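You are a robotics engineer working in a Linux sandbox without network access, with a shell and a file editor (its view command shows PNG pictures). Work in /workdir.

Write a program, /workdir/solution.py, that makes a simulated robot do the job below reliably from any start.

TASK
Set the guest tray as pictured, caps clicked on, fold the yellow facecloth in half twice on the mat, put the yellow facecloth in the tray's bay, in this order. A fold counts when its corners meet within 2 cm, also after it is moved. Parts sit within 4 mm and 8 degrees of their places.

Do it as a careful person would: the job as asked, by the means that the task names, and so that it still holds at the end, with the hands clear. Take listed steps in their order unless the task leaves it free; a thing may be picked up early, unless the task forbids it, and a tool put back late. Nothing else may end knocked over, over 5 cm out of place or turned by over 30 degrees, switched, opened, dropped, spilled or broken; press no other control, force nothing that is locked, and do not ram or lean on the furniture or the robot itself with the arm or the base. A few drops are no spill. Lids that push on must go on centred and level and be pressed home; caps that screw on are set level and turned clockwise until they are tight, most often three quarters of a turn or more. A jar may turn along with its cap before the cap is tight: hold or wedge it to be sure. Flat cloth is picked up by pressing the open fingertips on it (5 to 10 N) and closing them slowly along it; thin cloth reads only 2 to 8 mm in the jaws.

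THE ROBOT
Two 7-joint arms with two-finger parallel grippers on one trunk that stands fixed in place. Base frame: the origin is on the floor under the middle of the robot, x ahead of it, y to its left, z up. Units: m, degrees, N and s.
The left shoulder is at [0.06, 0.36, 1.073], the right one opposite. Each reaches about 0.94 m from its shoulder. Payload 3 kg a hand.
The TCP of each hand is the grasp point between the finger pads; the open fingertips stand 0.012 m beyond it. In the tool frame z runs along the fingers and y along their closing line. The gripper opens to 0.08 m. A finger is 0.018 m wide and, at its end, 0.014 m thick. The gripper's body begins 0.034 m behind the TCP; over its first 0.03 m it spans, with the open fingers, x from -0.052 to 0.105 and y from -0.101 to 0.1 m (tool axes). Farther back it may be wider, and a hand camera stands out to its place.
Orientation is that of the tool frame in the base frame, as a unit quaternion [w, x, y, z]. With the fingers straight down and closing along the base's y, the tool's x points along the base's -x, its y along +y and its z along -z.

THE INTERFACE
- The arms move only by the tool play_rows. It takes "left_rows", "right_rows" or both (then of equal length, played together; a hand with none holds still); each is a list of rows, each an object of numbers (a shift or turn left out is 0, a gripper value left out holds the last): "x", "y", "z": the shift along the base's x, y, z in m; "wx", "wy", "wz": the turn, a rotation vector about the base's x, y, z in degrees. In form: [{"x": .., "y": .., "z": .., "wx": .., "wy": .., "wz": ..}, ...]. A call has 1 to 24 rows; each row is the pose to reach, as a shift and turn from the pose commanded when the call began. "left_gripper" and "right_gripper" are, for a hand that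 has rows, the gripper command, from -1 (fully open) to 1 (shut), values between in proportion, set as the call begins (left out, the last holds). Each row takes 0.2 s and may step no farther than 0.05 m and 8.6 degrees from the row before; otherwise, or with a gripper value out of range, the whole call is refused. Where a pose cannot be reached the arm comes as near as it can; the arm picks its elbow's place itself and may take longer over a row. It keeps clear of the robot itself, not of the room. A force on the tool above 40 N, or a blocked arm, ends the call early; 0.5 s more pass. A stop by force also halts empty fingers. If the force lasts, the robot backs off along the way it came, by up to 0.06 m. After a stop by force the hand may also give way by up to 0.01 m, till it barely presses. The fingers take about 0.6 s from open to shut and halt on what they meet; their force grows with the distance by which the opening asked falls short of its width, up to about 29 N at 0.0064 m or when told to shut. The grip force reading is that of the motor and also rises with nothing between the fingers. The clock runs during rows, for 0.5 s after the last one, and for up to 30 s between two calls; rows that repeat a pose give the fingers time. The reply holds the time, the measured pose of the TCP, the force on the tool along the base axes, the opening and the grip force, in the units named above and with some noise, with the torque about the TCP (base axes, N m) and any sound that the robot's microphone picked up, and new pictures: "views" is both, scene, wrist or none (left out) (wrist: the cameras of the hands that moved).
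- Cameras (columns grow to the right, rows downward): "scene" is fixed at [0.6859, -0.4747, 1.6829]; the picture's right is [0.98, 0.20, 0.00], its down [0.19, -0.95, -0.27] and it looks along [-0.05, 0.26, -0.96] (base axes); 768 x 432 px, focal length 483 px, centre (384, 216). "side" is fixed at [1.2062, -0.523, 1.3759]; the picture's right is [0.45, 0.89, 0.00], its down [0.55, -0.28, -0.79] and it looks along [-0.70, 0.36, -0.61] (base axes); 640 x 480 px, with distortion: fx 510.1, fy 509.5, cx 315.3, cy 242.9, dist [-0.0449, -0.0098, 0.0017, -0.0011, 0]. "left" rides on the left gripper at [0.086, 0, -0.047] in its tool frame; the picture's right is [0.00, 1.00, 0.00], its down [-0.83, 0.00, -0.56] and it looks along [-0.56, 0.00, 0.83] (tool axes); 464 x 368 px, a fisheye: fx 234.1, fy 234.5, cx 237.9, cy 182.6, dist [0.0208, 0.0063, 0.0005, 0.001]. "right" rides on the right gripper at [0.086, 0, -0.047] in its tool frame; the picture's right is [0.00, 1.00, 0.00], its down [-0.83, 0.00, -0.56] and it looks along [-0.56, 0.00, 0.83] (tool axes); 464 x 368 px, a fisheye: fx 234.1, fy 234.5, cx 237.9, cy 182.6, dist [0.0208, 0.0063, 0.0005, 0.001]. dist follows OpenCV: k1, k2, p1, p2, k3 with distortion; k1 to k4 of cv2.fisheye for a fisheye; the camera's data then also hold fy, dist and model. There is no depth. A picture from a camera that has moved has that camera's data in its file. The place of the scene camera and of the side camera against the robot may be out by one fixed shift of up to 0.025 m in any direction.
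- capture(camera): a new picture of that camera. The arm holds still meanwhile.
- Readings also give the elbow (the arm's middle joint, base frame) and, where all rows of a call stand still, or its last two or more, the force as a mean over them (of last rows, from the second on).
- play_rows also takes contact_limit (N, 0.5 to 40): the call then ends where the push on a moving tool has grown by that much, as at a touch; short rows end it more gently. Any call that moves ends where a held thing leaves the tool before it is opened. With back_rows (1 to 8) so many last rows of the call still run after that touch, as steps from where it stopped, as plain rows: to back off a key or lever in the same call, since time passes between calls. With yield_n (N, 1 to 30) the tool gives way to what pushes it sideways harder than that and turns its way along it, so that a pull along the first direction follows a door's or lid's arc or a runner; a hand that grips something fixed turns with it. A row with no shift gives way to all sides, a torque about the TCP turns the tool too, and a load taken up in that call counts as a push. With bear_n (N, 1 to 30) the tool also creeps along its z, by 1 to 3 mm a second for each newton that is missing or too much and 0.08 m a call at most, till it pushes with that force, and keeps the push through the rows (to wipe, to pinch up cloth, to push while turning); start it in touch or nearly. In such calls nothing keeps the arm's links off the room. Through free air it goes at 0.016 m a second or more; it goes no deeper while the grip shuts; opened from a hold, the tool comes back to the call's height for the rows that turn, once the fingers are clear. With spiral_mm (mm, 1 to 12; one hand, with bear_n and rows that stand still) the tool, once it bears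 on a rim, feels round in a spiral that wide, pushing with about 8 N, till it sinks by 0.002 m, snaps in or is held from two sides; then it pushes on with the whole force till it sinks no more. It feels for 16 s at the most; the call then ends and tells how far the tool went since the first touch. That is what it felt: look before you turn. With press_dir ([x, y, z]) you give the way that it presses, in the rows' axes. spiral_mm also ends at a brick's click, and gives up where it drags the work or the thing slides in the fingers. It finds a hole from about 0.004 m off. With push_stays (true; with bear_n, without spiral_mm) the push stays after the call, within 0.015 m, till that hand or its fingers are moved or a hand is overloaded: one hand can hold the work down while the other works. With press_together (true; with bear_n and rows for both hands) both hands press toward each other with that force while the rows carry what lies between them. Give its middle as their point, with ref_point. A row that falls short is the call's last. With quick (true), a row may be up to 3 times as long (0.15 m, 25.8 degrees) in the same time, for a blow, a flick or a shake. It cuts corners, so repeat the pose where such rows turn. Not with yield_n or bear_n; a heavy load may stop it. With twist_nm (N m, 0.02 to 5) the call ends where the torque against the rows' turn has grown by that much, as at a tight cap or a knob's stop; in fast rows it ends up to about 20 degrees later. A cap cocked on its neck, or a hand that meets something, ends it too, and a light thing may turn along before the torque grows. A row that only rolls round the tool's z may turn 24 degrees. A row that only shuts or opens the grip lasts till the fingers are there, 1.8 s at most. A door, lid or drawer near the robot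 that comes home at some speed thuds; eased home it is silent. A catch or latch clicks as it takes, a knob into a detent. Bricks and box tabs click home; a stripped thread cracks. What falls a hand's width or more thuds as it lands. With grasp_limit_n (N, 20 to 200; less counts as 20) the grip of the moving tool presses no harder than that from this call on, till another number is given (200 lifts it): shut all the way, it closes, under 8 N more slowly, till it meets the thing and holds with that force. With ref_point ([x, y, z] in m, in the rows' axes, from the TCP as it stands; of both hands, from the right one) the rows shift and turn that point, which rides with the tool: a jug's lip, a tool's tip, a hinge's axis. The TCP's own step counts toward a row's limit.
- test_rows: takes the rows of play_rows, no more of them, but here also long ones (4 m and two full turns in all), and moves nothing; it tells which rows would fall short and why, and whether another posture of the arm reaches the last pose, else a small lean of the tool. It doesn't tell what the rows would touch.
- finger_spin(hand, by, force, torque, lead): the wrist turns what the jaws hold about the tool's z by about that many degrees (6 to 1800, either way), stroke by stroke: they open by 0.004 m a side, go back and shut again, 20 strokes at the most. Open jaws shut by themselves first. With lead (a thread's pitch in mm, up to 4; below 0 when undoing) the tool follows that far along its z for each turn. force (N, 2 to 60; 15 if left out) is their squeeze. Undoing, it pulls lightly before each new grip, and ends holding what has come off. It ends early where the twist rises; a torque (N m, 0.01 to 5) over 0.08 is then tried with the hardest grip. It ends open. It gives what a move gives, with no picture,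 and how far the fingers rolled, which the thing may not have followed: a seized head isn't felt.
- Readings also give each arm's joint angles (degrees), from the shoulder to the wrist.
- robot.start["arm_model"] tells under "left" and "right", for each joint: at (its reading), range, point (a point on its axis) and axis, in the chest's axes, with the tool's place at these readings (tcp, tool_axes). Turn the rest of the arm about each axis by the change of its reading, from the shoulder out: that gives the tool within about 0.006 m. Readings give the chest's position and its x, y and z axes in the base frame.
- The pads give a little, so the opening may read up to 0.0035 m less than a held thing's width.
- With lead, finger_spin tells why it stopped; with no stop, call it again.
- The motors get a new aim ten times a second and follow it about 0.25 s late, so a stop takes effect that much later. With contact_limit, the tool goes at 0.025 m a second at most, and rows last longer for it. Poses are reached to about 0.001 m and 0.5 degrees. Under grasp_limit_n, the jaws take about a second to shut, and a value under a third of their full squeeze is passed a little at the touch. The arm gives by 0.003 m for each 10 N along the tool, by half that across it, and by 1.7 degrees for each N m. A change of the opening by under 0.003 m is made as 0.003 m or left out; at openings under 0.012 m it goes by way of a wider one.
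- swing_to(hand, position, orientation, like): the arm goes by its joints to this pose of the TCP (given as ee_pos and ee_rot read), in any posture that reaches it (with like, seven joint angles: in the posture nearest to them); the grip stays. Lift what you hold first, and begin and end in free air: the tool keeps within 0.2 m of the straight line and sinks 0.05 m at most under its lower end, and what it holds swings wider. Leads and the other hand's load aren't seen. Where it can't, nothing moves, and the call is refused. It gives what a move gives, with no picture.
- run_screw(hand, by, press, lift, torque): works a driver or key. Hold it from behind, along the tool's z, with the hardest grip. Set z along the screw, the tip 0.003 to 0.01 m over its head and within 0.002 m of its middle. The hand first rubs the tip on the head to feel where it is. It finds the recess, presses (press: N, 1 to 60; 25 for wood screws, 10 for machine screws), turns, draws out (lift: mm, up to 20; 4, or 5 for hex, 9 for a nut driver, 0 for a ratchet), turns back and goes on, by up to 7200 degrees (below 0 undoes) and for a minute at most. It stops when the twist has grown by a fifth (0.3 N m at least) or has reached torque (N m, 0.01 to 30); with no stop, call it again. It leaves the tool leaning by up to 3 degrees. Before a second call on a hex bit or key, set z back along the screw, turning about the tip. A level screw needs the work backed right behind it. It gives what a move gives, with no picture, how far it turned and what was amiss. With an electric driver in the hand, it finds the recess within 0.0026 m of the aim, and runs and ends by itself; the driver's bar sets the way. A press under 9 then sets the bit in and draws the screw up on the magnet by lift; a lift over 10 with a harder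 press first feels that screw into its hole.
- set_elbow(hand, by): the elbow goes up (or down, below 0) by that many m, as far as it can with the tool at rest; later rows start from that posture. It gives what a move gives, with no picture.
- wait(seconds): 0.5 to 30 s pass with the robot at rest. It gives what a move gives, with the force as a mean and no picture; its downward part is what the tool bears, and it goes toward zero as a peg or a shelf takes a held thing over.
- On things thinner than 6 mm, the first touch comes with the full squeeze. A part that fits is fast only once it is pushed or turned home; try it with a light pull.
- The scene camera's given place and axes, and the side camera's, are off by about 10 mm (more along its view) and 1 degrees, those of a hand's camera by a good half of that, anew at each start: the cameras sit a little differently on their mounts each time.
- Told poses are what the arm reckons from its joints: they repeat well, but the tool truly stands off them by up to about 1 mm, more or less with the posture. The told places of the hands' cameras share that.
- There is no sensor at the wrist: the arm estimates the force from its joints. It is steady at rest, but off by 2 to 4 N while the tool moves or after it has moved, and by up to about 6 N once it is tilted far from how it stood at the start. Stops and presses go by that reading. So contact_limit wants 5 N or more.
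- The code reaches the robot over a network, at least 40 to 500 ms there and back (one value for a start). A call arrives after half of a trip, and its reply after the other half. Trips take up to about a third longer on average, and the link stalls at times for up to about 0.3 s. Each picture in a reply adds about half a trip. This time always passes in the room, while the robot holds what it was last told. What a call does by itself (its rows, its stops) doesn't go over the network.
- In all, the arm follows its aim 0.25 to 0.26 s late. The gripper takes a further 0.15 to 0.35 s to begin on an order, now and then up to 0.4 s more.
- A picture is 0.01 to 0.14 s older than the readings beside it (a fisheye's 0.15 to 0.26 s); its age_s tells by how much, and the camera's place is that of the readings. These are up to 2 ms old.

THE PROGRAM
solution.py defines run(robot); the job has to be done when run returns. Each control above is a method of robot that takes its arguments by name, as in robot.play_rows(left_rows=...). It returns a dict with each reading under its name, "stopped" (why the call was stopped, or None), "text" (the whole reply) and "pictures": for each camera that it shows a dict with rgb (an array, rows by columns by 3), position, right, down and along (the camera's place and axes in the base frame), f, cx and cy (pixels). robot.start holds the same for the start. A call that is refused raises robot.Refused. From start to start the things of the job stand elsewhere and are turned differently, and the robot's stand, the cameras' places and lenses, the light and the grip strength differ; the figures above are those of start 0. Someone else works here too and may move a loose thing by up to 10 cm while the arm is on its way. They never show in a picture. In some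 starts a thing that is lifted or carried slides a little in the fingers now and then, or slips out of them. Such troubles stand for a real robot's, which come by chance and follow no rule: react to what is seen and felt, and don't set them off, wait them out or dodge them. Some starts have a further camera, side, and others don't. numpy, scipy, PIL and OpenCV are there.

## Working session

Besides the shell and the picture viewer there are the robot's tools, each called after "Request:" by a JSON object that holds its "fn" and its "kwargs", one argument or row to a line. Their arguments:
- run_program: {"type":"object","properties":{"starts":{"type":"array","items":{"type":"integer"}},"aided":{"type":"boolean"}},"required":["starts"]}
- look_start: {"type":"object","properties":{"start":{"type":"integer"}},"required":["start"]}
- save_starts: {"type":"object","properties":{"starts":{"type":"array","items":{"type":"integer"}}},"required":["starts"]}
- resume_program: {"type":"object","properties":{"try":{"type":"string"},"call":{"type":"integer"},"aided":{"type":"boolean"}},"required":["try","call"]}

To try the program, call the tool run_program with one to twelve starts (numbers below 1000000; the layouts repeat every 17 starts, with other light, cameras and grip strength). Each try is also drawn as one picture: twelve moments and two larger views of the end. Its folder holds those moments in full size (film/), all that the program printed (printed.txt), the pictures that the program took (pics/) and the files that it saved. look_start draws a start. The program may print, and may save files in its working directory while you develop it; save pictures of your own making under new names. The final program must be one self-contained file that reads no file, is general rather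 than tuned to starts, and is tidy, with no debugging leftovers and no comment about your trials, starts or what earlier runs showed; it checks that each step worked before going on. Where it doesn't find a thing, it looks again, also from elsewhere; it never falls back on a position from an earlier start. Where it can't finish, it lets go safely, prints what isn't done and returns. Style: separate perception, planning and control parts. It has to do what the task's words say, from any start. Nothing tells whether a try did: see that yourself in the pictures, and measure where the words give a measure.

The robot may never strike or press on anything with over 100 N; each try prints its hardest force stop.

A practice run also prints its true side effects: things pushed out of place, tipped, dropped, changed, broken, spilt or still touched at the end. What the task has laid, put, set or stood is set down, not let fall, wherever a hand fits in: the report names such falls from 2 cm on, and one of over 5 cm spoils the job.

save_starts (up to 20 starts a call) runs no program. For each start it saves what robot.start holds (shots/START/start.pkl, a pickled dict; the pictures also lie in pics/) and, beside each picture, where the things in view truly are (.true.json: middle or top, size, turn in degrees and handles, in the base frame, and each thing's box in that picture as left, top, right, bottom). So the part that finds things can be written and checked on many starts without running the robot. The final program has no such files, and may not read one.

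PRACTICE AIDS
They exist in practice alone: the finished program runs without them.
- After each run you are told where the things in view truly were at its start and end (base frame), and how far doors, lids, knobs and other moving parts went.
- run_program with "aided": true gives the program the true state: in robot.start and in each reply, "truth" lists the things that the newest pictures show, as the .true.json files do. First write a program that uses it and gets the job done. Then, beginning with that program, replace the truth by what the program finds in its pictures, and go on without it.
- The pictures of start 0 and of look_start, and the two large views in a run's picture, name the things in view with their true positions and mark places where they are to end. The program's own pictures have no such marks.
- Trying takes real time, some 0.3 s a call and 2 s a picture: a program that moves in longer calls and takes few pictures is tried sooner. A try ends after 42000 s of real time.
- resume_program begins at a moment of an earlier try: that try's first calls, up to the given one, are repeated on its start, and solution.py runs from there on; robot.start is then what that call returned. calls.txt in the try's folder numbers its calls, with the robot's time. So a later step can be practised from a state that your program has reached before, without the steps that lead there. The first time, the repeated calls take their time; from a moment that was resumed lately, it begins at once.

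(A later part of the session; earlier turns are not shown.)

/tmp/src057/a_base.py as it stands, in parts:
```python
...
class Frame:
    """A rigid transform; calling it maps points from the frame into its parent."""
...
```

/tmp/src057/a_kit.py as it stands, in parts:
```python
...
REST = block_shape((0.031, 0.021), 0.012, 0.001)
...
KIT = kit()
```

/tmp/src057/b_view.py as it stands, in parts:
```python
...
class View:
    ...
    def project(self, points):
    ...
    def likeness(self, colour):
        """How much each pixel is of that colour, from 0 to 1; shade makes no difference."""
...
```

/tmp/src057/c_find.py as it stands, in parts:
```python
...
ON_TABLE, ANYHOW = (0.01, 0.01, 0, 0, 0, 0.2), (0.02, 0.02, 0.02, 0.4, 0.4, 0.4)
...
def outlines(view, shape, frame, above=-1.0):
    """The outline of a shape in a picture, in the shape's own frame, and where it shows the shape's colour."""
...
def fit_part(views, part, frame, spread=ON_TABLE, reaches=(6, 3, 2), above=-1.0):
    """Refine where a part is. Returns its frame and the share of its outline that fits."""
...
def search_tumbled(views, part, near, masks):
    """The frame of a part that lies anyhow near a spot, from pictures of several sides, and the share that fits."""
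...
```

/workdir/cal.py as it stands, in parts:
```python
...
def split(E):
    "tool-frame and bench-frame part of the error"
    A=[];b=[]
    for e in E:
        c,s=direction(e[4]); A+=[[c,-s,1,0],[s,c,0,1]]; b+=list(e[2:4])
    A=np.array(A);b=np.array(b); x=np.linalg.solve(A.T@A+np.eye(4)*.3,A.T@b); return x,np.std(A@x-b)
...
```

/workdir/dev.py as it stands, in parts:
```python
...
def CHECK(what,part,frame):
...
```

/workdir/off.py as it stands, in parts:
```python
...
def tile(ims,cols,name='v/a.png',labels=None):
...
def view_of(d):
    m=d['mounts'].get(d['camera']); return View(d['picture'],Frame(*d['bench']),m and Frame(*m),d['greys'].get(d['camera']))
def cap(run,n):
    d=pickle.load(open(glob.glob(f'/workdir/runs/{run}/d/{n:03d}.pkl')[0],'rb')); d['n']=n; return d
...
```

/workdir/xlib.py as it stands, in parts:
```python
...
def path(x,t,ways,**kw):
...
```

View /workdir/v/b.png

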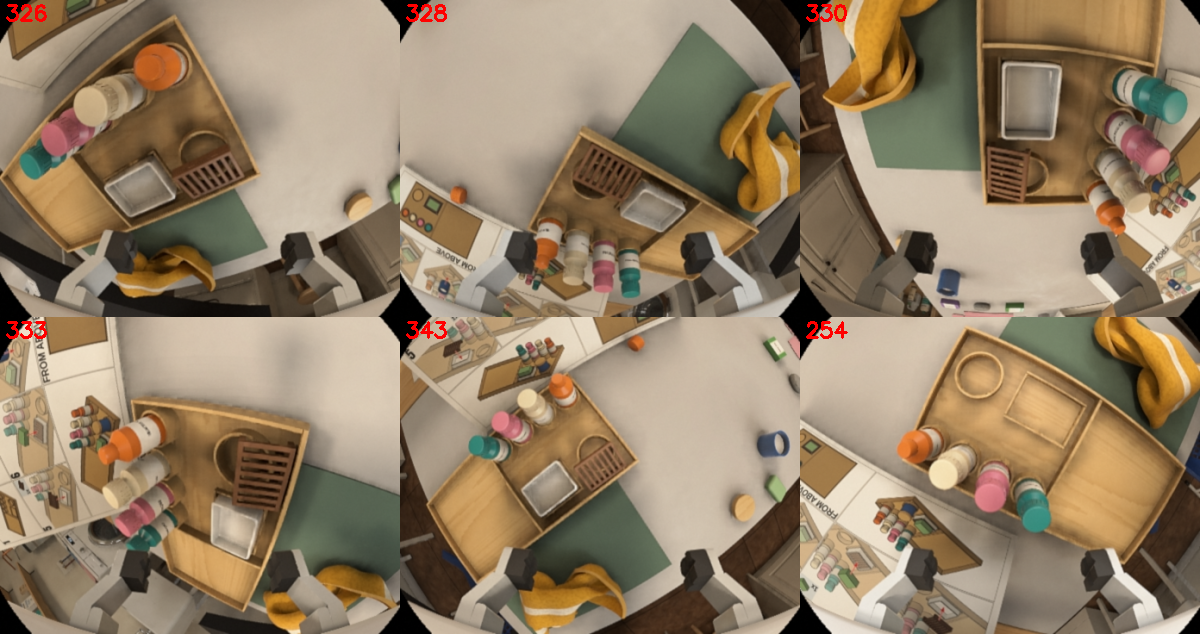

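```bash
cd /workdir && awk 'NR>=590 && NR<=680' runs/057_start28/log.txt | cut -c1-210; echo ...; awk 'NR>=829 && NR<=853' runs/057_start28/log.txt | cut -c1-210
```

```text
> CHECK tray  err mm [-1.2  0.5 -0.6] yaw -0.2 tilt est 0.6 true None
> see_placed soap dish 1.0000 [-0.0003  0.    ] 0.0019
> CHECK placed soap dish err mm [-1.4  0.9 -0.5] yaw -0.2 tilt est 0.6 true 0
> move soap rest True [ 0.      0.      0.0185 90.      0.      0.    ] 0.0780 [0.0604 0.0339]
 #267 n=18 t=608.5 {'right_gripper': -0.95} r [0.7965, -0.5058, 0.8381] F[-0.3, -0.8, -1.1] w80.0 g0  
    miss r [ 0.  -0.5 -0.4] [ 0.3 -0.  -0.1]
 #268 capture right move soap rest
> CHECK seen soap rest err mm [-0.7  0.4 -0. ] yaw -0.2 tilt est 0.0 true 0
 #269 n=4 t=612.9 {'contact_limit': 10} r [0.7976, -0.5067, 0.7584] F[-0.5, 1.7, 0.1] w80.0 g0  
    miss r [ 0.9  0.3 -0.1] [ 0.2 -0.2 -0. ]
 #270 n=5 t=615.2 {'right_gripper': 1.0} r [0.7966, -0.5067, 0.7587] F[-1.2, 0.8, -1.0] w60.7 g34  
    miss r [ 0.2 -0.4  0.2] [ 0.2 -0.2 -0. ]
 #271 n=1 t=616.2  r [0.7966, -0.5067, 0.7587] F[-1.2, 0.8, -1.0] w60.7 g34  
    miss r [ 0.2 -0.4  0.2] [ 0.2 -0.2 -0. ]
 #272 n=11 t=619.3  r [0.7863, -0.335, 0.7771] F[-0.8, 1.4, 0.8] w60.7 g34  
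    miss r [ 0.9 -0.2  0.4] [0.2 0.  0.4]
 #273 n=10 t=622.0  r [0.6642, -0.1685, 0.794] F[-0.2, -0.6, -0.2] w60.7 g34  
    miss r [ 0.4 -1.1 -0.7] [-0.   0.1  0.3]
> M INJECT soap rest [174, 15, 54]
 #274 n=3 t=623.3 {'right_gripper': -0.817} r [0.6247, -0.1129, 0.8066] F[-0.4, 0.5, -0.5] w72.7 g0  
    miss r [ 1.  -0.5 -0.1] [0.2 0.1 0.2]
 #275 n=5 t=625.2 {'right_gripper': -1.0} r [0.6244, -0.1124, 0.8066] F[0.3, 1.0, -0.6] w79.8 g0  
    miss r [ 0.5 -0.3 -0.1] [0.1 0.1 0.1]
> dropped soap rest
 #276 n=5 t=627.2 {'right_gripper': -0.725} r [0.6244, -0.1124, 0.8066] F[0.3, 1.1, -0.5] w68.8 g0  
    miss r [ 0.5 -0.3 -0.1] [0.1 0.1 0.1]
 #277 n=3 t=628.5  r [0.6241, -0.1125, 0.8513] F[-0.5, 1.5, -0.2] w68.8 g0  
    miss r [-0.1 -0.3 -0.3] [ 0. -0. -0.]
 #278 n=16 t=632.5 {'right_gripper': -1.0} r [0.606, -0.1167, 0.9526] F[-0.7, 1.0, 0.1] w79.8 g0  
    miss r [ 0.1  0.6 -0.3] [0.2 0.  0. ]
 #279 n=15 t=636.2 {'right_gripper': -1.0} r [0.5819, -0.1226, 0.9527] F[0.4, -0.7, -0.4] w79.8 g0  
    miss r [-0.1  0.2 -0.2] [ 0.1 -0.2  0.2]
 #280 capture right dropped soap rest
> seek soap rest
 #281 n=7 t=639.0 {'right_gripper': -1.0} r [0.6593, -0.1369, 0.8813] F[0.1, 1.4, 0.9] w79.8 g0  
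    miss r [ 0.5 -0.1 -0.2] [0.3 0.  0.1]
 #282 capture right seek soap rest
 #283 n=19 t=644.0 {'right_gripper': -1.0} r [0.6308, -0.1757, 0.8867] F[-0.2, 0.9, -0.5] w79.8 g0  
    miss r [ 0.2 -0.7 -0.4] [-0.1  0.2  0.2]
 #284 capture right seek soap rest
 #285 n=17 t=648.6 {'right_gripper': -1.0} r [0.6152, -0.1187, 0.8871] F[-0.6, 1.0, -0.4] w79.8 g0  
    miss r [ 0.5 -0.5 -0. ] [0.2 0.1 0.4]
 #286 capture right seek soap rest
> M tumbled soap rest 0.7700 [0.139 0.017 0.022] 31
> CHECK tumbled soap rest err mm [-0.  -1.7  5.3] yaw 0.2 tilt est 31.4 true 18
> M find soap rest ([139, 14, 27], 31) true [139, 15, 22] 18 #286
> move soap rest False [  0.       0.       0.0185 180.       0.       0.    ] 0.0640 [ 0.2   -0.098]
 #287 n=16 t=653.6 {'right_gripper': -0.6} r [0.626, -0.135, 0.8867] F[0.1, 0.2, -0.1] w63.8 g0  
    miss r [-0.   0.5 -0.4] [ 0.3 -0.3  0.3]
 #288 n=15 t=657.3 {'right_gripper': -0.6} r [0.6339, -0.1496, 0.8572] F[-0.5, 0.4, 0.3] w63.8 g0  
    miss r [ 0.3 -0.7 -0.7] [ 0.1 -0.1  0.1]
 #289 capture right move soap rest
> CHECK seen soap rest err mm [-1.9 -1.2  5.3] yaw -0.3 tilt est 31.4 true 18
 #290 n=1 t=658.8  r [0.6336, -0.1475, 0.8568] F[-0.9, -1.6, 0.5] w63.8 g0  
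    miss r [ 0.5  0.  -0.4] [ 0.1 -0.2  0.3]
 #291 n=4 t=662.6 {'contact_limit': 10} r [0.6336, -0.1473, 0.7779] F[-0.9, 0.3, 1.5] w63.8 g0  
    miss r [ 0.4  0.2 -0. ] [ 0.  -0.1  0.3]
 #292 n=5 t=665.0 {'right_gripper': 1.0} r [0.6335, -0.1473, 0.7776] F[-0.7, 0.2, -0.6] w0.0 g20  
    miss r [ 0.3  0.1 -0.3] [0.1 0.  0.2]
 #293 n=1 t=665.9  r [0.6335, -0.1473, 0.7777] F[-0.7, 0.1, -0.7] w0.0 g19  
    miss r [ 0.3  0.1 -0.2] [0.1 0.  0.2]
 #294 n=5 t=668.1 {'right_gripper': -0.6} r [0.6334, -0.1473, 0.7779] F[-0.9, 0.9, -0.1] w63.8 g0  
    miss r [ 0.3  0.  -0. ] [0.1 0.  0.2]
 #295 n=5 t=669.8  r [0.6337, -0.1477, 0.8574] F[-0.2, 0.4, 0.0] w63.8 g0  
    miss r [ 0.5 -0.1 -0.5] [ 0. -0.  0.]
 #296 n=11 t=672.7 {'right_gripper': -1.0} r [0.6193, -0.149, 0.9524] F[0.1, 0.3, 0.1] w79.8 g0  
    miss r [ 0.4 -0.1 -0.5] [ 0.3  0.2 -0.1]
 #297 n=11 t=675.7 {'right_gripper': -1.0} r [0.5986, -0.1501, 0.9523] F[-0.7, -0.9, -0.3] w79.8 g0  
    miss r [ 0.5  0.3 -0.6] [ 0.2 -0.1 -0.1]
 #298 capture right move soap rest
> seek soap rest
 #299 n=10 t=679.0 {'right_gripper': -1.0} r [0.6748, -0.1343, 0.8813] F[-0.1, 0.4, 0.6] w79.8 g0  
    miss r [ 0.2 -0.2 -0.2] [ 0.  -0.1  0.1]
 #300 capture right seek soap rest
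 #301 n=19 t=683.9 {'right_gripper': -1.0} r [0.632, -0.1542, 0.8866] F[0.1, 0.8, -0.1] w79.8 g0  
    miss r [ 0.5  0.1 -0.5] [ 0.2 -0.1  0.3]
 #302 capture right seek soap rest
 #303 n=17 t=688.5 {'right_gripper': -1.0} r [0.6459, -0.0963, 0.8867] F[0.5, 0.0, -0.7] w79.8 g0  
    miss r [ 0.2  0.2 -0.4] [ 0.2 -0.1  0.4]
 #304 capture right seek soap rest
> M tumbled soap rest 0.6600 [0.141 0.038 0.021] 33
 #305 n=17 t=693.4 {'right_gripper': -1.0} r [0.572, -0.1205, 0.9226] F[-0.7, 1.3, -0.2] w79.8 g0  
    miss r [ 0.6 -0.3 -0.3] [ 0.2 -0.1  0.2]
 #306 n=16 t=697.4 {'right_gripper': -1.0} r [0.4973, -0.1436, 0.9225] F[-0.8, 1.3, 0.8] w79.8 g0  
    miss r [-0.1 -0.4 -0.4] [0.3 0.3 0.1]
 #307 capture right M tumbled soap rest
 #308 n=5 t=699.5 {'right_gripper': -1.0} r [0.578, -0.2319, 0.9223] F[-1.2, 0.7, 0.8] w79.8 g0  
    miss r [ 0.9 -0.3 -0.6] [ 0.  -0.2  0.2]
 #309 capture right M tumbled soap rest
 #310 n=8 t=702.3 {'right_gripper': -1.0} r [0.6497, -0.3533, 0.9229] F[-0.3, -0.1, -0.5] w79.8 g0  
    miss r [ 0.5 -1.1 -0. ] [ 0.1 -0.1  0.1]
...
> move soap rest False [  0.       0.       0.0185 180.       0.       0.    ] 0.0510 [ 0.2   -0.078]
 #381 n=18 t=852.4 {'right_gripper': -0.275} r [0.648, -0.121, 0.8876] F[-0.3, 0.4, -0.2] w51.0 g0  
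    miss r [-0.  -0.1  0.3] [ 0.2 -0.  -0.3]
 #382 n=18 t=856.9 {'right_gripper': -0.275} r [0.6501, -0.1384, 0.8577] F[-1.7, -0.6, -0.3] w51.0 g0  
    miss r [ 0.5 -0.4 -0.4] [ 0.3 -0.3 -0.1]
 #383 capture right move soap rest
> M tumbled soap rest 0.6200 [0.142 0.036 0.022] 34
 #384 n=11 t=861.0 {'right_gripper': -1.0} r [0.6355, -0.1391, 0.9522] F[-1.2, 0.4, -0.7] w80.0 g0  
    miss r [ 0.5 -0.5 -0.7] [ 0.3  0.2 -0.2]
 #385 n=11 t=863.9 {'right_gripper': -1.0} r [0.6143, -0.1392, 0.9526] F[-0.9, 0.2, -0.4] w80.0 g0  
    miss r [ 0.2 -0.8 -0.3] [ 0.4  0.2 -0.2]
 #386 capture right M tumbled soap rest
> seek soap rest
 #387 n=10 t=867.2 {'right_gripper': -1.0} r [0.6697, -0.1194, 0.8806] F[-0.7, 0.1, -0.8] w80.0 g0  
    miss r [ 0.2 -0.7 -0.9] [ 0.2  0.  -0.2]
 #388 capture right seek soap rest
 #389 n=19 t=872.1 {'right_gripper': -1.0} r [0.6574, -0.1652, 0.887] F[0.2, 1.0, -1.6] w80.0 g0  
    miss r [ 0.3 -0.4 -0.1] [ 0.1  0.1 -0.3]
 #390 capture right seek soap rest
 #391 n=18 t=876.8 {'right_gripper': -1.0} r [0.6227, -0.1169, 0.8867] F[-0.7, 0.2, -0.4] w80.0 g0  
    miss r [ 0.3  0.  -0.4] [ 0.3 -0.2 -0.1]
 #392 capture right seek soap rest
> M tumbled soap rest 0.7200 [0.142 0.037 0.022] 31
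> CHECK tumbled soap rest err mm [-0.4 -0.9  5.4] yaw 0.3 tilt est 31.1 true 19
> M find soap rest ([142, 34, 27], 31) true [143, 35, 22] 19 #392
```

```bash
cd /workdir && cat > a46.py <<'E'
from off import *
run='057_start28'; part=KIT[9]
ims=[]
for ns in ((282,284,286,289),(388,390,392,395)):
    V=[view_of(cap(run,n)) for n in ns]
    f,s=search_tumbled(V[:3],part,np.array([.14,.03]),[0,0,0]); c=f([0,0,.006]); print(ns,s,c*1000,f.tilt,Rotation.from_matrix(f.axes).as_euler('ZYX',degrees=True))
    e=Rotation.from_matrix(f.axes).as_euler('ZYX',degrees=True); e[1:]*=18.5/f.tilt
    A=Rotation.from_euler('ZYX',e,degrees=True).as_matrix(); t=Frame(np.array([c[0],c[1]+.001,.022])-.006*A[:,2],A)
    g,s2=fit_part(V[:3],part,t,ANYHOW,(2,2)); print('from true',s2,g([0,0,.006])*1000,g.tilt, 'at true',fit_part(V[:3],part,t,(1e-5,)*6,(2,))[1])
    for v in V:
      for img in (v.rgb,np.dstack([v.likeness('brown')*255]*3).clip(0,255).astype(np.uint8))[:2 if ns[0]==388 else 0]:
        u=v.project(c).astype(int); K=4; im=cv2.resize(cv2.getRectSubPix(img,(90,90),(float(u[0])-.5,float(u[1])-.5)),None,fx=K,fy=K,interpolation=cv2.INTER_CUBIC)
        for fr,col in ((f,(255,0,0)),(t,(0,255,0))):
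            for loop,_ in outlines(v,REST,fr):
                cv2.polylines(im,[((v.project(fr(loop))-u+45.5)*K).astype(np.int32)],True,col,1)
        ims.append(im)
tile(ims[::2]+ims[1::2],4)
E
./py a46.py; cat src/b_view.py | sed -n 1,185p
```

```text
(282, 284, 286, 289) 0.7734138972809668 [138.97  13.73  27.27] 31.392846721765608 [-0.73  1.11 31.38]
from true 0.641566265060241 [137.94  14.98  22.56] 17.957715800301987 at true 0.5120481927710844
(388, 390, 392, 395) 0.7220543806646526 [142.15  33.64  27.43] 31.06399255468595 [ 1.35 -0.08 31.06]
from true 0.6506024096385542 [141.51  34.94  23.25] 19.608346201707057 at true 0.5287009063444109


# ======================================================================================
# Perception: pictures
# ======================================================================================

class View:
    """A picture with its lens, its camera's frame and the camera's idea of grey."""

    def __init__(self, picture, bench, mount=None, grey=None):
        self.rgb = picture["rgb"]
        self.focal = np.array([picture["f"], picture.get("fy", picture["f"])])
        self.centre = np.array([picture["cx"], picture["cy"]]) - 0.5
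        self.fisheye = picture.get("model") == "fisheye"
        self.dist = picture.get("dist")
        axes = Rotation.from_matrix(np.column_stack([picture[k] for k in ("right", "down", "along")]))
        self.told = Frame(np.array(picture["position"], float), axes.as_matrix())
        self.place(bench, mount)
        logs = np.log(cv2.GaussianBlur(self.rgb.astype(np.float32), (0, 0), 0.8) + 4)
        self.light = logs.mean(2)
        self.chroma = logs[..., :2] - logs[..., 1:]
        self.grey = self._commonest_bright_colour() if grey is None else grey
        self._likeness = {}

    def _commonest_bright_colour(self):
        colours = self.chroma[self.light > np.percentile(self.light, 60)][::7]
        grey = np.median(colours, axis=0)
        for radius in (0.2, 0.1, 0.05):
            near = np.linalg.norm(colours - grey, axis=1) < radius
            grey = np.median(colours[near], axis=0) if near.any() else grey
        return grey

    def place(self, bench, mount=None):
        """Put the camera into the bench frame, corrected by the error of its mount."""
        self.frame = bench.inverse() @ self.told
        if mount is not None:
            self.frame = self.frame @ mount

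    def project(self, points):
        local = self.frame.local(points)
        xy, depth = local[..., :2], local[..., 2:]
        if self.fisheye:
            radius = np.maximum(np.linalg.norm(xy, axis=-1, keepdims=True), 1e-9)
            angle = np.arctan2(radius, depth)
            xy = xy / radius * angle * np.polyval([*self.dist[::-1], 1.0], angle ** 2)
        else:
            xy = xy / np.maximum(depth, 1e-6)
            if self.dist is not None:
                square = np.minimum(np.sum(xy ** 2, axis=-1, keepdims=True), 2.0)
                xy = xy * np.polyval([self.dist[4], self.dist[1], self.dist[0], 1.0], square)
        return xy * self.focal + self.centre

    def shows(self, points, margin=3):
        pixels = self.project(points)
        inside = np.all((pixels > margin) & (pixels < np.array(self.rgb.shape[1::-1]) - 1 - margin), axis=-1)
        return inside & (np.linalg.norm(pixels - self.centre, axis=-1) < self.focal[0] * 1.05)

    def sample(self, image, pixels, outside=np.nan):
        """Values of a one-channel image at fractional pixels."""
        return ndimage.map_coordinates(image, [pixels[..., 1], pixels[..., 0]], order=1, cval=outside)

    def likeness(self, colour):
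        """How much each pixel is of that colour, from 0 to 1; shade makes no difference."""
        if colour not in self._likeness:
            wanted = np.array(COLOURS[colour], np.float32)
            size = length(wanted)
            tint = self.chroma - self.grey
            if colour == "yellow":
                burnt_out = cv2.GaussianBlur(self.rgb[..., 0], (0, 0), 0.8) > 248
                tint[..., 0] = np.where(burnt_out, np.maximum(tint[..., 0], tint[..., 1] * wanted[0] / wanted[1]), tint[..., 0])
            along = tint @ wanted / size ** 2
            aside = tint @ (wanted[::-1] * [1, -1]) / size
            too_strong = np.clip(along - (1.35 if size < 0.6 else 2.0), 0, None) / 0.5
            hue = np.exp(-(aside / (0.035 + 0.2 * size)) ** 4 - too_strong ** 2)
            likeness = np.clip(along / 0.85, 0, 1) * hue * (self.light > 3.0)
            if colour == "cream":
                glare = np.clip((cv2.GaussianBlur(self.rgb.max(2), (0, 0), 0.8) - 244.0) / 8, 0, 1)
                likeness = np.maximum(likeness, glare * (self.light > 5.3))
            self._likeness[colour] = likeness.astype(np.float32)
        return self._likeness[colour]

    @cached_property
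    def ridges(self):
        """Thin bright lines, such as the tops of walls."""
        return 10 * (cv2.GaussianBlur(self.light, (0, 0), 0.6) - cv2.GaussianBlur(self.light, (0, 0), 3.0))

    @cached_property
    def white_ridges(self):
        return self.ridges * np.exp(-(np.linalg.norm(self.chroma - self.grey, axis=2) / 0.17) ** 4)


class Chart:
    """A grid of cells over a level area: rows run along y, columns along x."""

    def __init__(self, low, high, cell):
        self.low, self.cell = np.array(low, float), cell
        self.xy = np.stack(np.meshgrid(*(np.arange(a, b, cell) for a, b in zip(low, high))), axis=-1)

    def points(self, z):
        return np.dstack([self.xy, np.full(self.xy.shape[:2], z)])

    def of(self, view, image, z):
        """The image as seen from straight above, for things at that height."""
        pixels = view.project(self.points(z)).astype(np.float32)
        return cv2.remap(image.astype(np.float32), pixels[..., 0], pixels[..., 1], cv2.INTER_LINEAR)

    def stencil(self, weights, span, yaw):
        """A filter whose weights(x, y) are given in a turned frame."""
        marks = np.arange(-int(span / self.cell), int(span / self.cell) + 1) * self.cell
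        x, y = np.meshgrid(marks, marks)
        c, s = direction(yaw)
        return weights(c * x + s * y, c * y - s * x).astype(np.float32)

    def matches(self, layers, span, yaws, count, apart):
        """The best (score, xy, yaw) of laying stencils on maps; layers lists (map, weights)."""
        scores = np.array([sum(cv2.filter2D(chart, -1, self.stencil(weights, span, yaw), borderType=cv2.BORDER_CONSTANT)
                               for chart, weights in layers) for yaw in yaws])
        best, found = scores.max(0), []
        for _ in range(count):
            cell = np.unravel_index(np.argmax(best), best.shape)
            found.append((float(best[cell]), self.xy[cell], yaws[np.argmax(scores[:, cell[0], cell[1]])]))
            best[np.linalg.norm(self.xy - self.xy[cell], axis=-1) < apart] = -np.inf
        return found


def box_distance(x, y, half):
    """How far points lie outside a rectangle; negative within."""
    return np.maximum(np.abs(x) - half[0], np.abs(y) - half[1])


def contrast(inside, outside):
    """Weights that take the mean over one region less the mean over another."""
    return inside / max(inside.sum(), 1) - outside / max(outside.sum(), 1)


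def trace_edge(view, image, loop, reach, ridge=False):
    """Look across a closed line for the step down from its inside to its outside, or for a ridge.

    Returns the line's points, its outward normals in the picture, the pixels of the steps and
    whether there is a clear one.
    """
    pixels = view.project(loop)
    tangent = np.roll(pixels, -1, 0) - np.roll(pixels, 1, 0)
    normals = tangent[:, ::-1] * [1, -1] / np.maximum(np.linalg.norm(tangent, axis=1, keepdims=True), 1e-9)
    normals *= np.sign(np.sum((pixels - pixels.mean(0)) * normals))
    offsets = np.arange(-reach - 1.5, reach + 1.51, 0.5)
    profiles = view.sample(image, pixels[:, None] + normals[:, None] * offsets[:, None])
    slopes = np.nan_to_num(profiles[:, 2:-2] if ridge else profiles[:, :-4] - profiles[:, 4:])
    best = np.argmax(slopes[:, 1:-1], axis=1) + 1
    before, peak, after = (slopes[np.arange(len(loop)), best + k] for k in (-1, 0, 1))
    shift = offsets[best + 2] + 0.25 * (before - after) / np.minimum(before - 2 * peak + after, -1e-9)
    clear = (peak >= before) & (peak >= after) & (peak > 0.22)
    return loop, normals, pixels + normals * np.where(clear, shift, 0)[:, None], clear


def fit_edges(trace, project, spread, reaches, slack=0.0):
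    """Fit parameters so that a model's lines fall on the edges in the pictures.

    trace(parameters, reach) gives what trace_edge does for each picture, and
    project(parameters, k, points) the pixels of those points in picture k. The parameters start
    from zero and are held there loosely by spread. Blur may swell or shrink an outline by up to
    slack pixels. Returns the parameters and the share of the lines that fits.
    """
    spread = np.array(spread, float)
    free = np.flatnonzero(spread)
    values, swell = np.zeros(len(spread)), 0.0
    for reach in reaches:
        traced = trace(values, reach)
        clear = np.concatenate([entry[3] for entry in traced])

        def misses(trial):
            return np.concatenate([np.sum((project(trial, k, points) - edges) * normals, axis=1)
                                   for k, (points, normals, edges, _) in enumerate(traced)])

        miss = misses(values)
        slopes = np.column_stack([(misses(values + 1e-3 * step) - miss) / 1e-3 for step in np.diag(spread)[free]])
        change = np.zeros(len(free))
        for _ in range(8):
            left = miss + slopes @ change
            trust = clear / (1 + ((left + swell) / (0.35 * reach)) ** 2)
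            swell = np.clip(-trust @ left / (trust.sum() + 5), -slack, slack)
            system = slopes.T @ (slopes * trust[:, None]) + np.eye(len(free))
            change = -np.linalg.solve(system, slopes.T @ (trust * (miss + swell)) + values[free] / spread[free])
        values[free] += change * spread[free]
    return values, float(np.sum(clear & (np.abs(misses(values) + swell) < 1.2)) / max(len(clear), 1))
```

View /workdir/v/a.png

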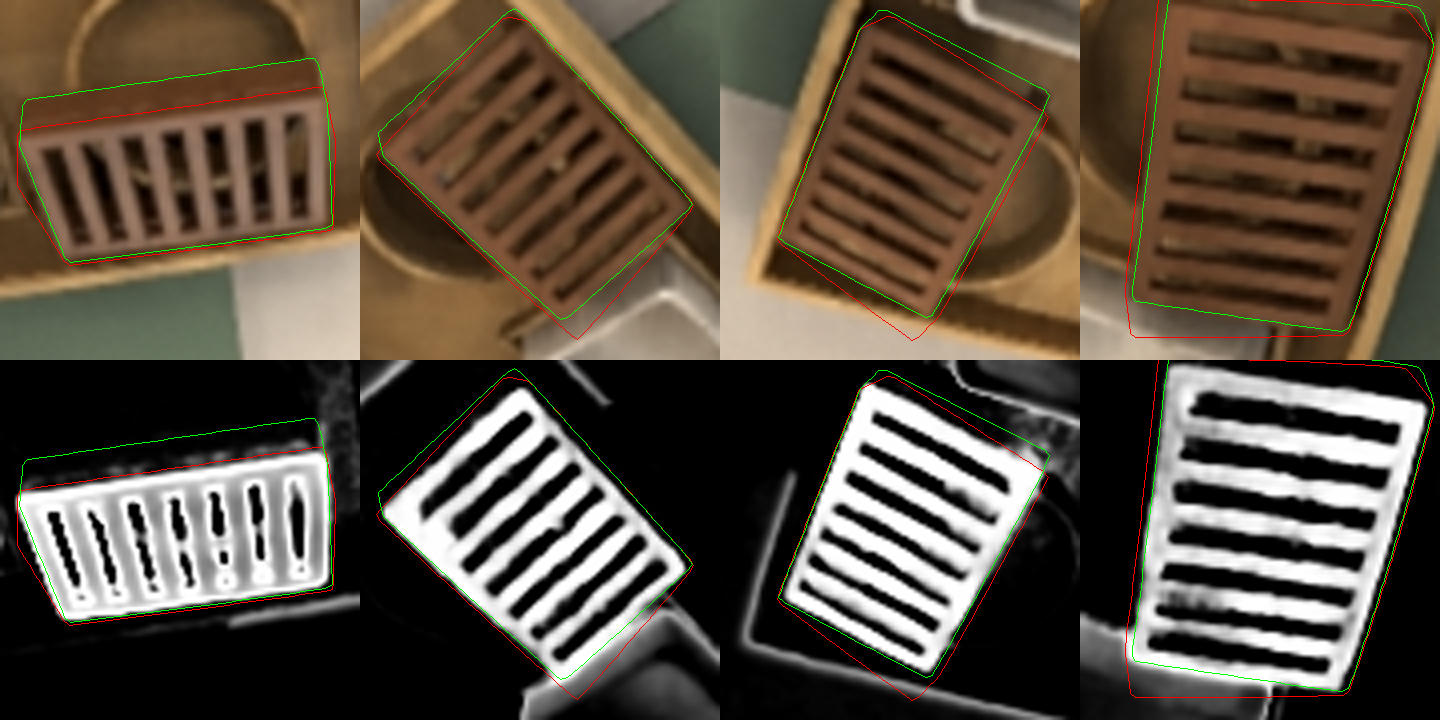

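```bash
cd /workdir && nproc && grep -c "CHECK tumbled soap rest" runs/*/log.txt | grep -v ":0" ; cat > a47.py <<'E'
from off import *
import re,os
part=KIT[9]
cases=[]
for lg in sorted(glob.glob('runs/*/log.txt')):
    run=lg.split('/')[1]; caps=[]; k=0; seen=set()
    for l in open(lg):
        m=re.match(r' #(\d+) capture right',l)
        if m: caps.append(int(m[1]))
        m=re.match(r'> M tumbled soap rest ([\d.]+) \[(.*)\] (\d+)',l)
        if m: last=(float(m[1]),np.array(m[2].split(),float))
        m=re.match(r'> CHECK tumbled soap rest err mm \[(.*)\] yaw (\S+) tilt est (\S+) true (\S+)',l)
        if m and 'last' in dir():
            key=(m[4],tuple((last[1][:2]*50).round()))
            if key in seen: continue
            seen.add(key)
            if all(os.path.exists(f'runs/{run}/d/{n:03d}.pkl') for n in caps[-3:]): cases.append((run,caps[-3:],last,m[1],m[3],m[4]))
pickle.dump(cases,open('v/restcases.pkl','wb'))
_fp=lib.fit_part
for run,ns,last,err,te,tt in cases:
    V=[view_of(cap(run,n)) for n in ns]; out=[]
    for ab in (-1,.011):
        lib.fit_part=lambda *a,**k:_fp(*a,**{**k,'above':ab})
        f,s=search_tumbled(V,part,last[1][:2],[0,0,0]); out+=[round(s,2),(f([0,0,.006])*1000).round(),round(f.tilt)]
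    print(run,ns[-1],'err',err,'true tilt',tt,'|',*out)
E
./py a47.py
```

```text
2
runs/039_start0/log.txt:1
runs/039_start3/log.txt:1
runs/039_start6/log.txt:1
runs/042_start52/log.txt:1
runs/043_start69/log.txt:1
runs/043_start73/log.txt:1
runs/043_start83/log.txt:2
runs/044_start92/log.txt:1
runs/045_start104/log.txt:1
runs/045_start105/log.txt:1
runs/045_start107/log.txt:1
runs/055_start129/log.txt:3
runs/056_start129/log.txt:2
runs/057_start21/log.txt:1
runs/057_start22/log.txt:1
runs/057_start25/log.txt:1
runs/057_start26/log.txt:1
runs/057_start27/log.txt:1
runs/057_start28/log.txt:15
039_start0 258 err  0.3  0.1 -0.  true tilt 0 | 0.88 [406. -45.   7.] 2 1.0 [406. -45.   6.] 1
039_start3 263 err  0.7 -1.5 -0.  true tilt 0 | 0.9 [474. -41.   6.] 0 1.0 [474. -41.   5.] 1
039_start6 284 err  0.3 -0.2 -0.  true tilt 0 | 0.86 [368. -34.   6.] 2 1.0 [368. -35.   6.] 1
042_start52 285 err -0.1 -0.4 -0.  true tilt 0 | 0.95 [ 518. -142.    6.] 2 1.0 [ 518. -142.    5.] 2
043_start69 368 err -0.   0.2 -0.  true tilt 0 | 0.86 [ 519. -142.    8.] 5 0.89 [ 518. -143.    5.] 8
043_start73 336 err  0.9  0.2 -0.  true tilt 0 | 0.93 [ 499. -156.    7.] 2 1.0 [ 499. -156.    5.] 1
043_start83 221 err  0.2  0.1 -0.  true tilt 0 | 0.88 [ 483. -104.    7.] 0 0.99 [ 484. -104.    5.] 0
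043_start83 237 err -0.6 -0.7 -0.  true tilt 0 | 0.91 [ 512. -156.    6.] 1 0.99 [ 512. -156.    4.] 1
044_start92 242 err -0.6  0.2 -0.  true tilt 0 | 0.95 [ 490. -115.    6.] 2 0.99 [ 490. -115.    4.] 0
045_start104 322 err  0.2 -0.4 -0.  true tilt 0 | 0.95 [ 503. -116.    6.] 2 0.99 [ 503. -116.    5.] 1
045_start105 218 err  0.4 -0.1 -0.  true tilt 0 | 0.87 [511. -58.   6.] 2 1.0 [511. -58.   5.] 2
045_start107 301 err -0.8  0.1 -0.  true tilt 0 | 0.91 [198. -89.   7.] 1 0.99 [198. -89.   5.] 0
055_start129 8 err -0.5 -1.7  4.8 true tilt 29 | 0.77 [ 316. -138.   20.] 44 0.92 [ 316. -135.   14.] 29
056_start129 8 err -0.6 -1.7  5.  true tilt 29 | 0.78 [ 316. -138.   20.] 44 0.93 [ 316. -135.   15.] 29
056_start129 28 err -0.1  1.  -0.  true tilt 0 | 0.84 [247. -86.   6.] 1 0.98 [247. -86.   4.] 1
057_start21 220 err -0.1  0.8 -0.  true tilt 0 | 0.87 [481. -85.   7.] 2 0.99 [481. -85.   5.] 1
057_start22 225 err -0.  0. -0. true tilt 0 | 0.86 [ 246. -130.    7.] 0 0.99 [ 246. -130.    5.] 1
057_start25 271 err -0.  -0.9 -0.  true tilt 0 | 0.86 [351.  20.   7.] 1 0.99 [351.  21.   5.] 2
057_start26 228 err 0.  0.7 0.4 true tilt 0 | 0.74 [ 401. -119.   24.] 1 0.88 [ 401. -119.   23.] 1
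057_start27 240 err -0.9 -1.  -0.  true tilt 0 | 0.9 [ 485. -135.    6.] 1 0.99 [ 485. -135.    5.] 1
057_start28 286 err -0.  -1.7  5.3 true tilt 18 | 0.77 [139.  14.  27.] 31 0.94 [138.  15.  22.] 17
057_start28 322 err -0.4 -1.4  5.3 true tilt 19 | 0.73 [141.  35.  27.] 31 0.89 [140.  37.  23.] 18
```

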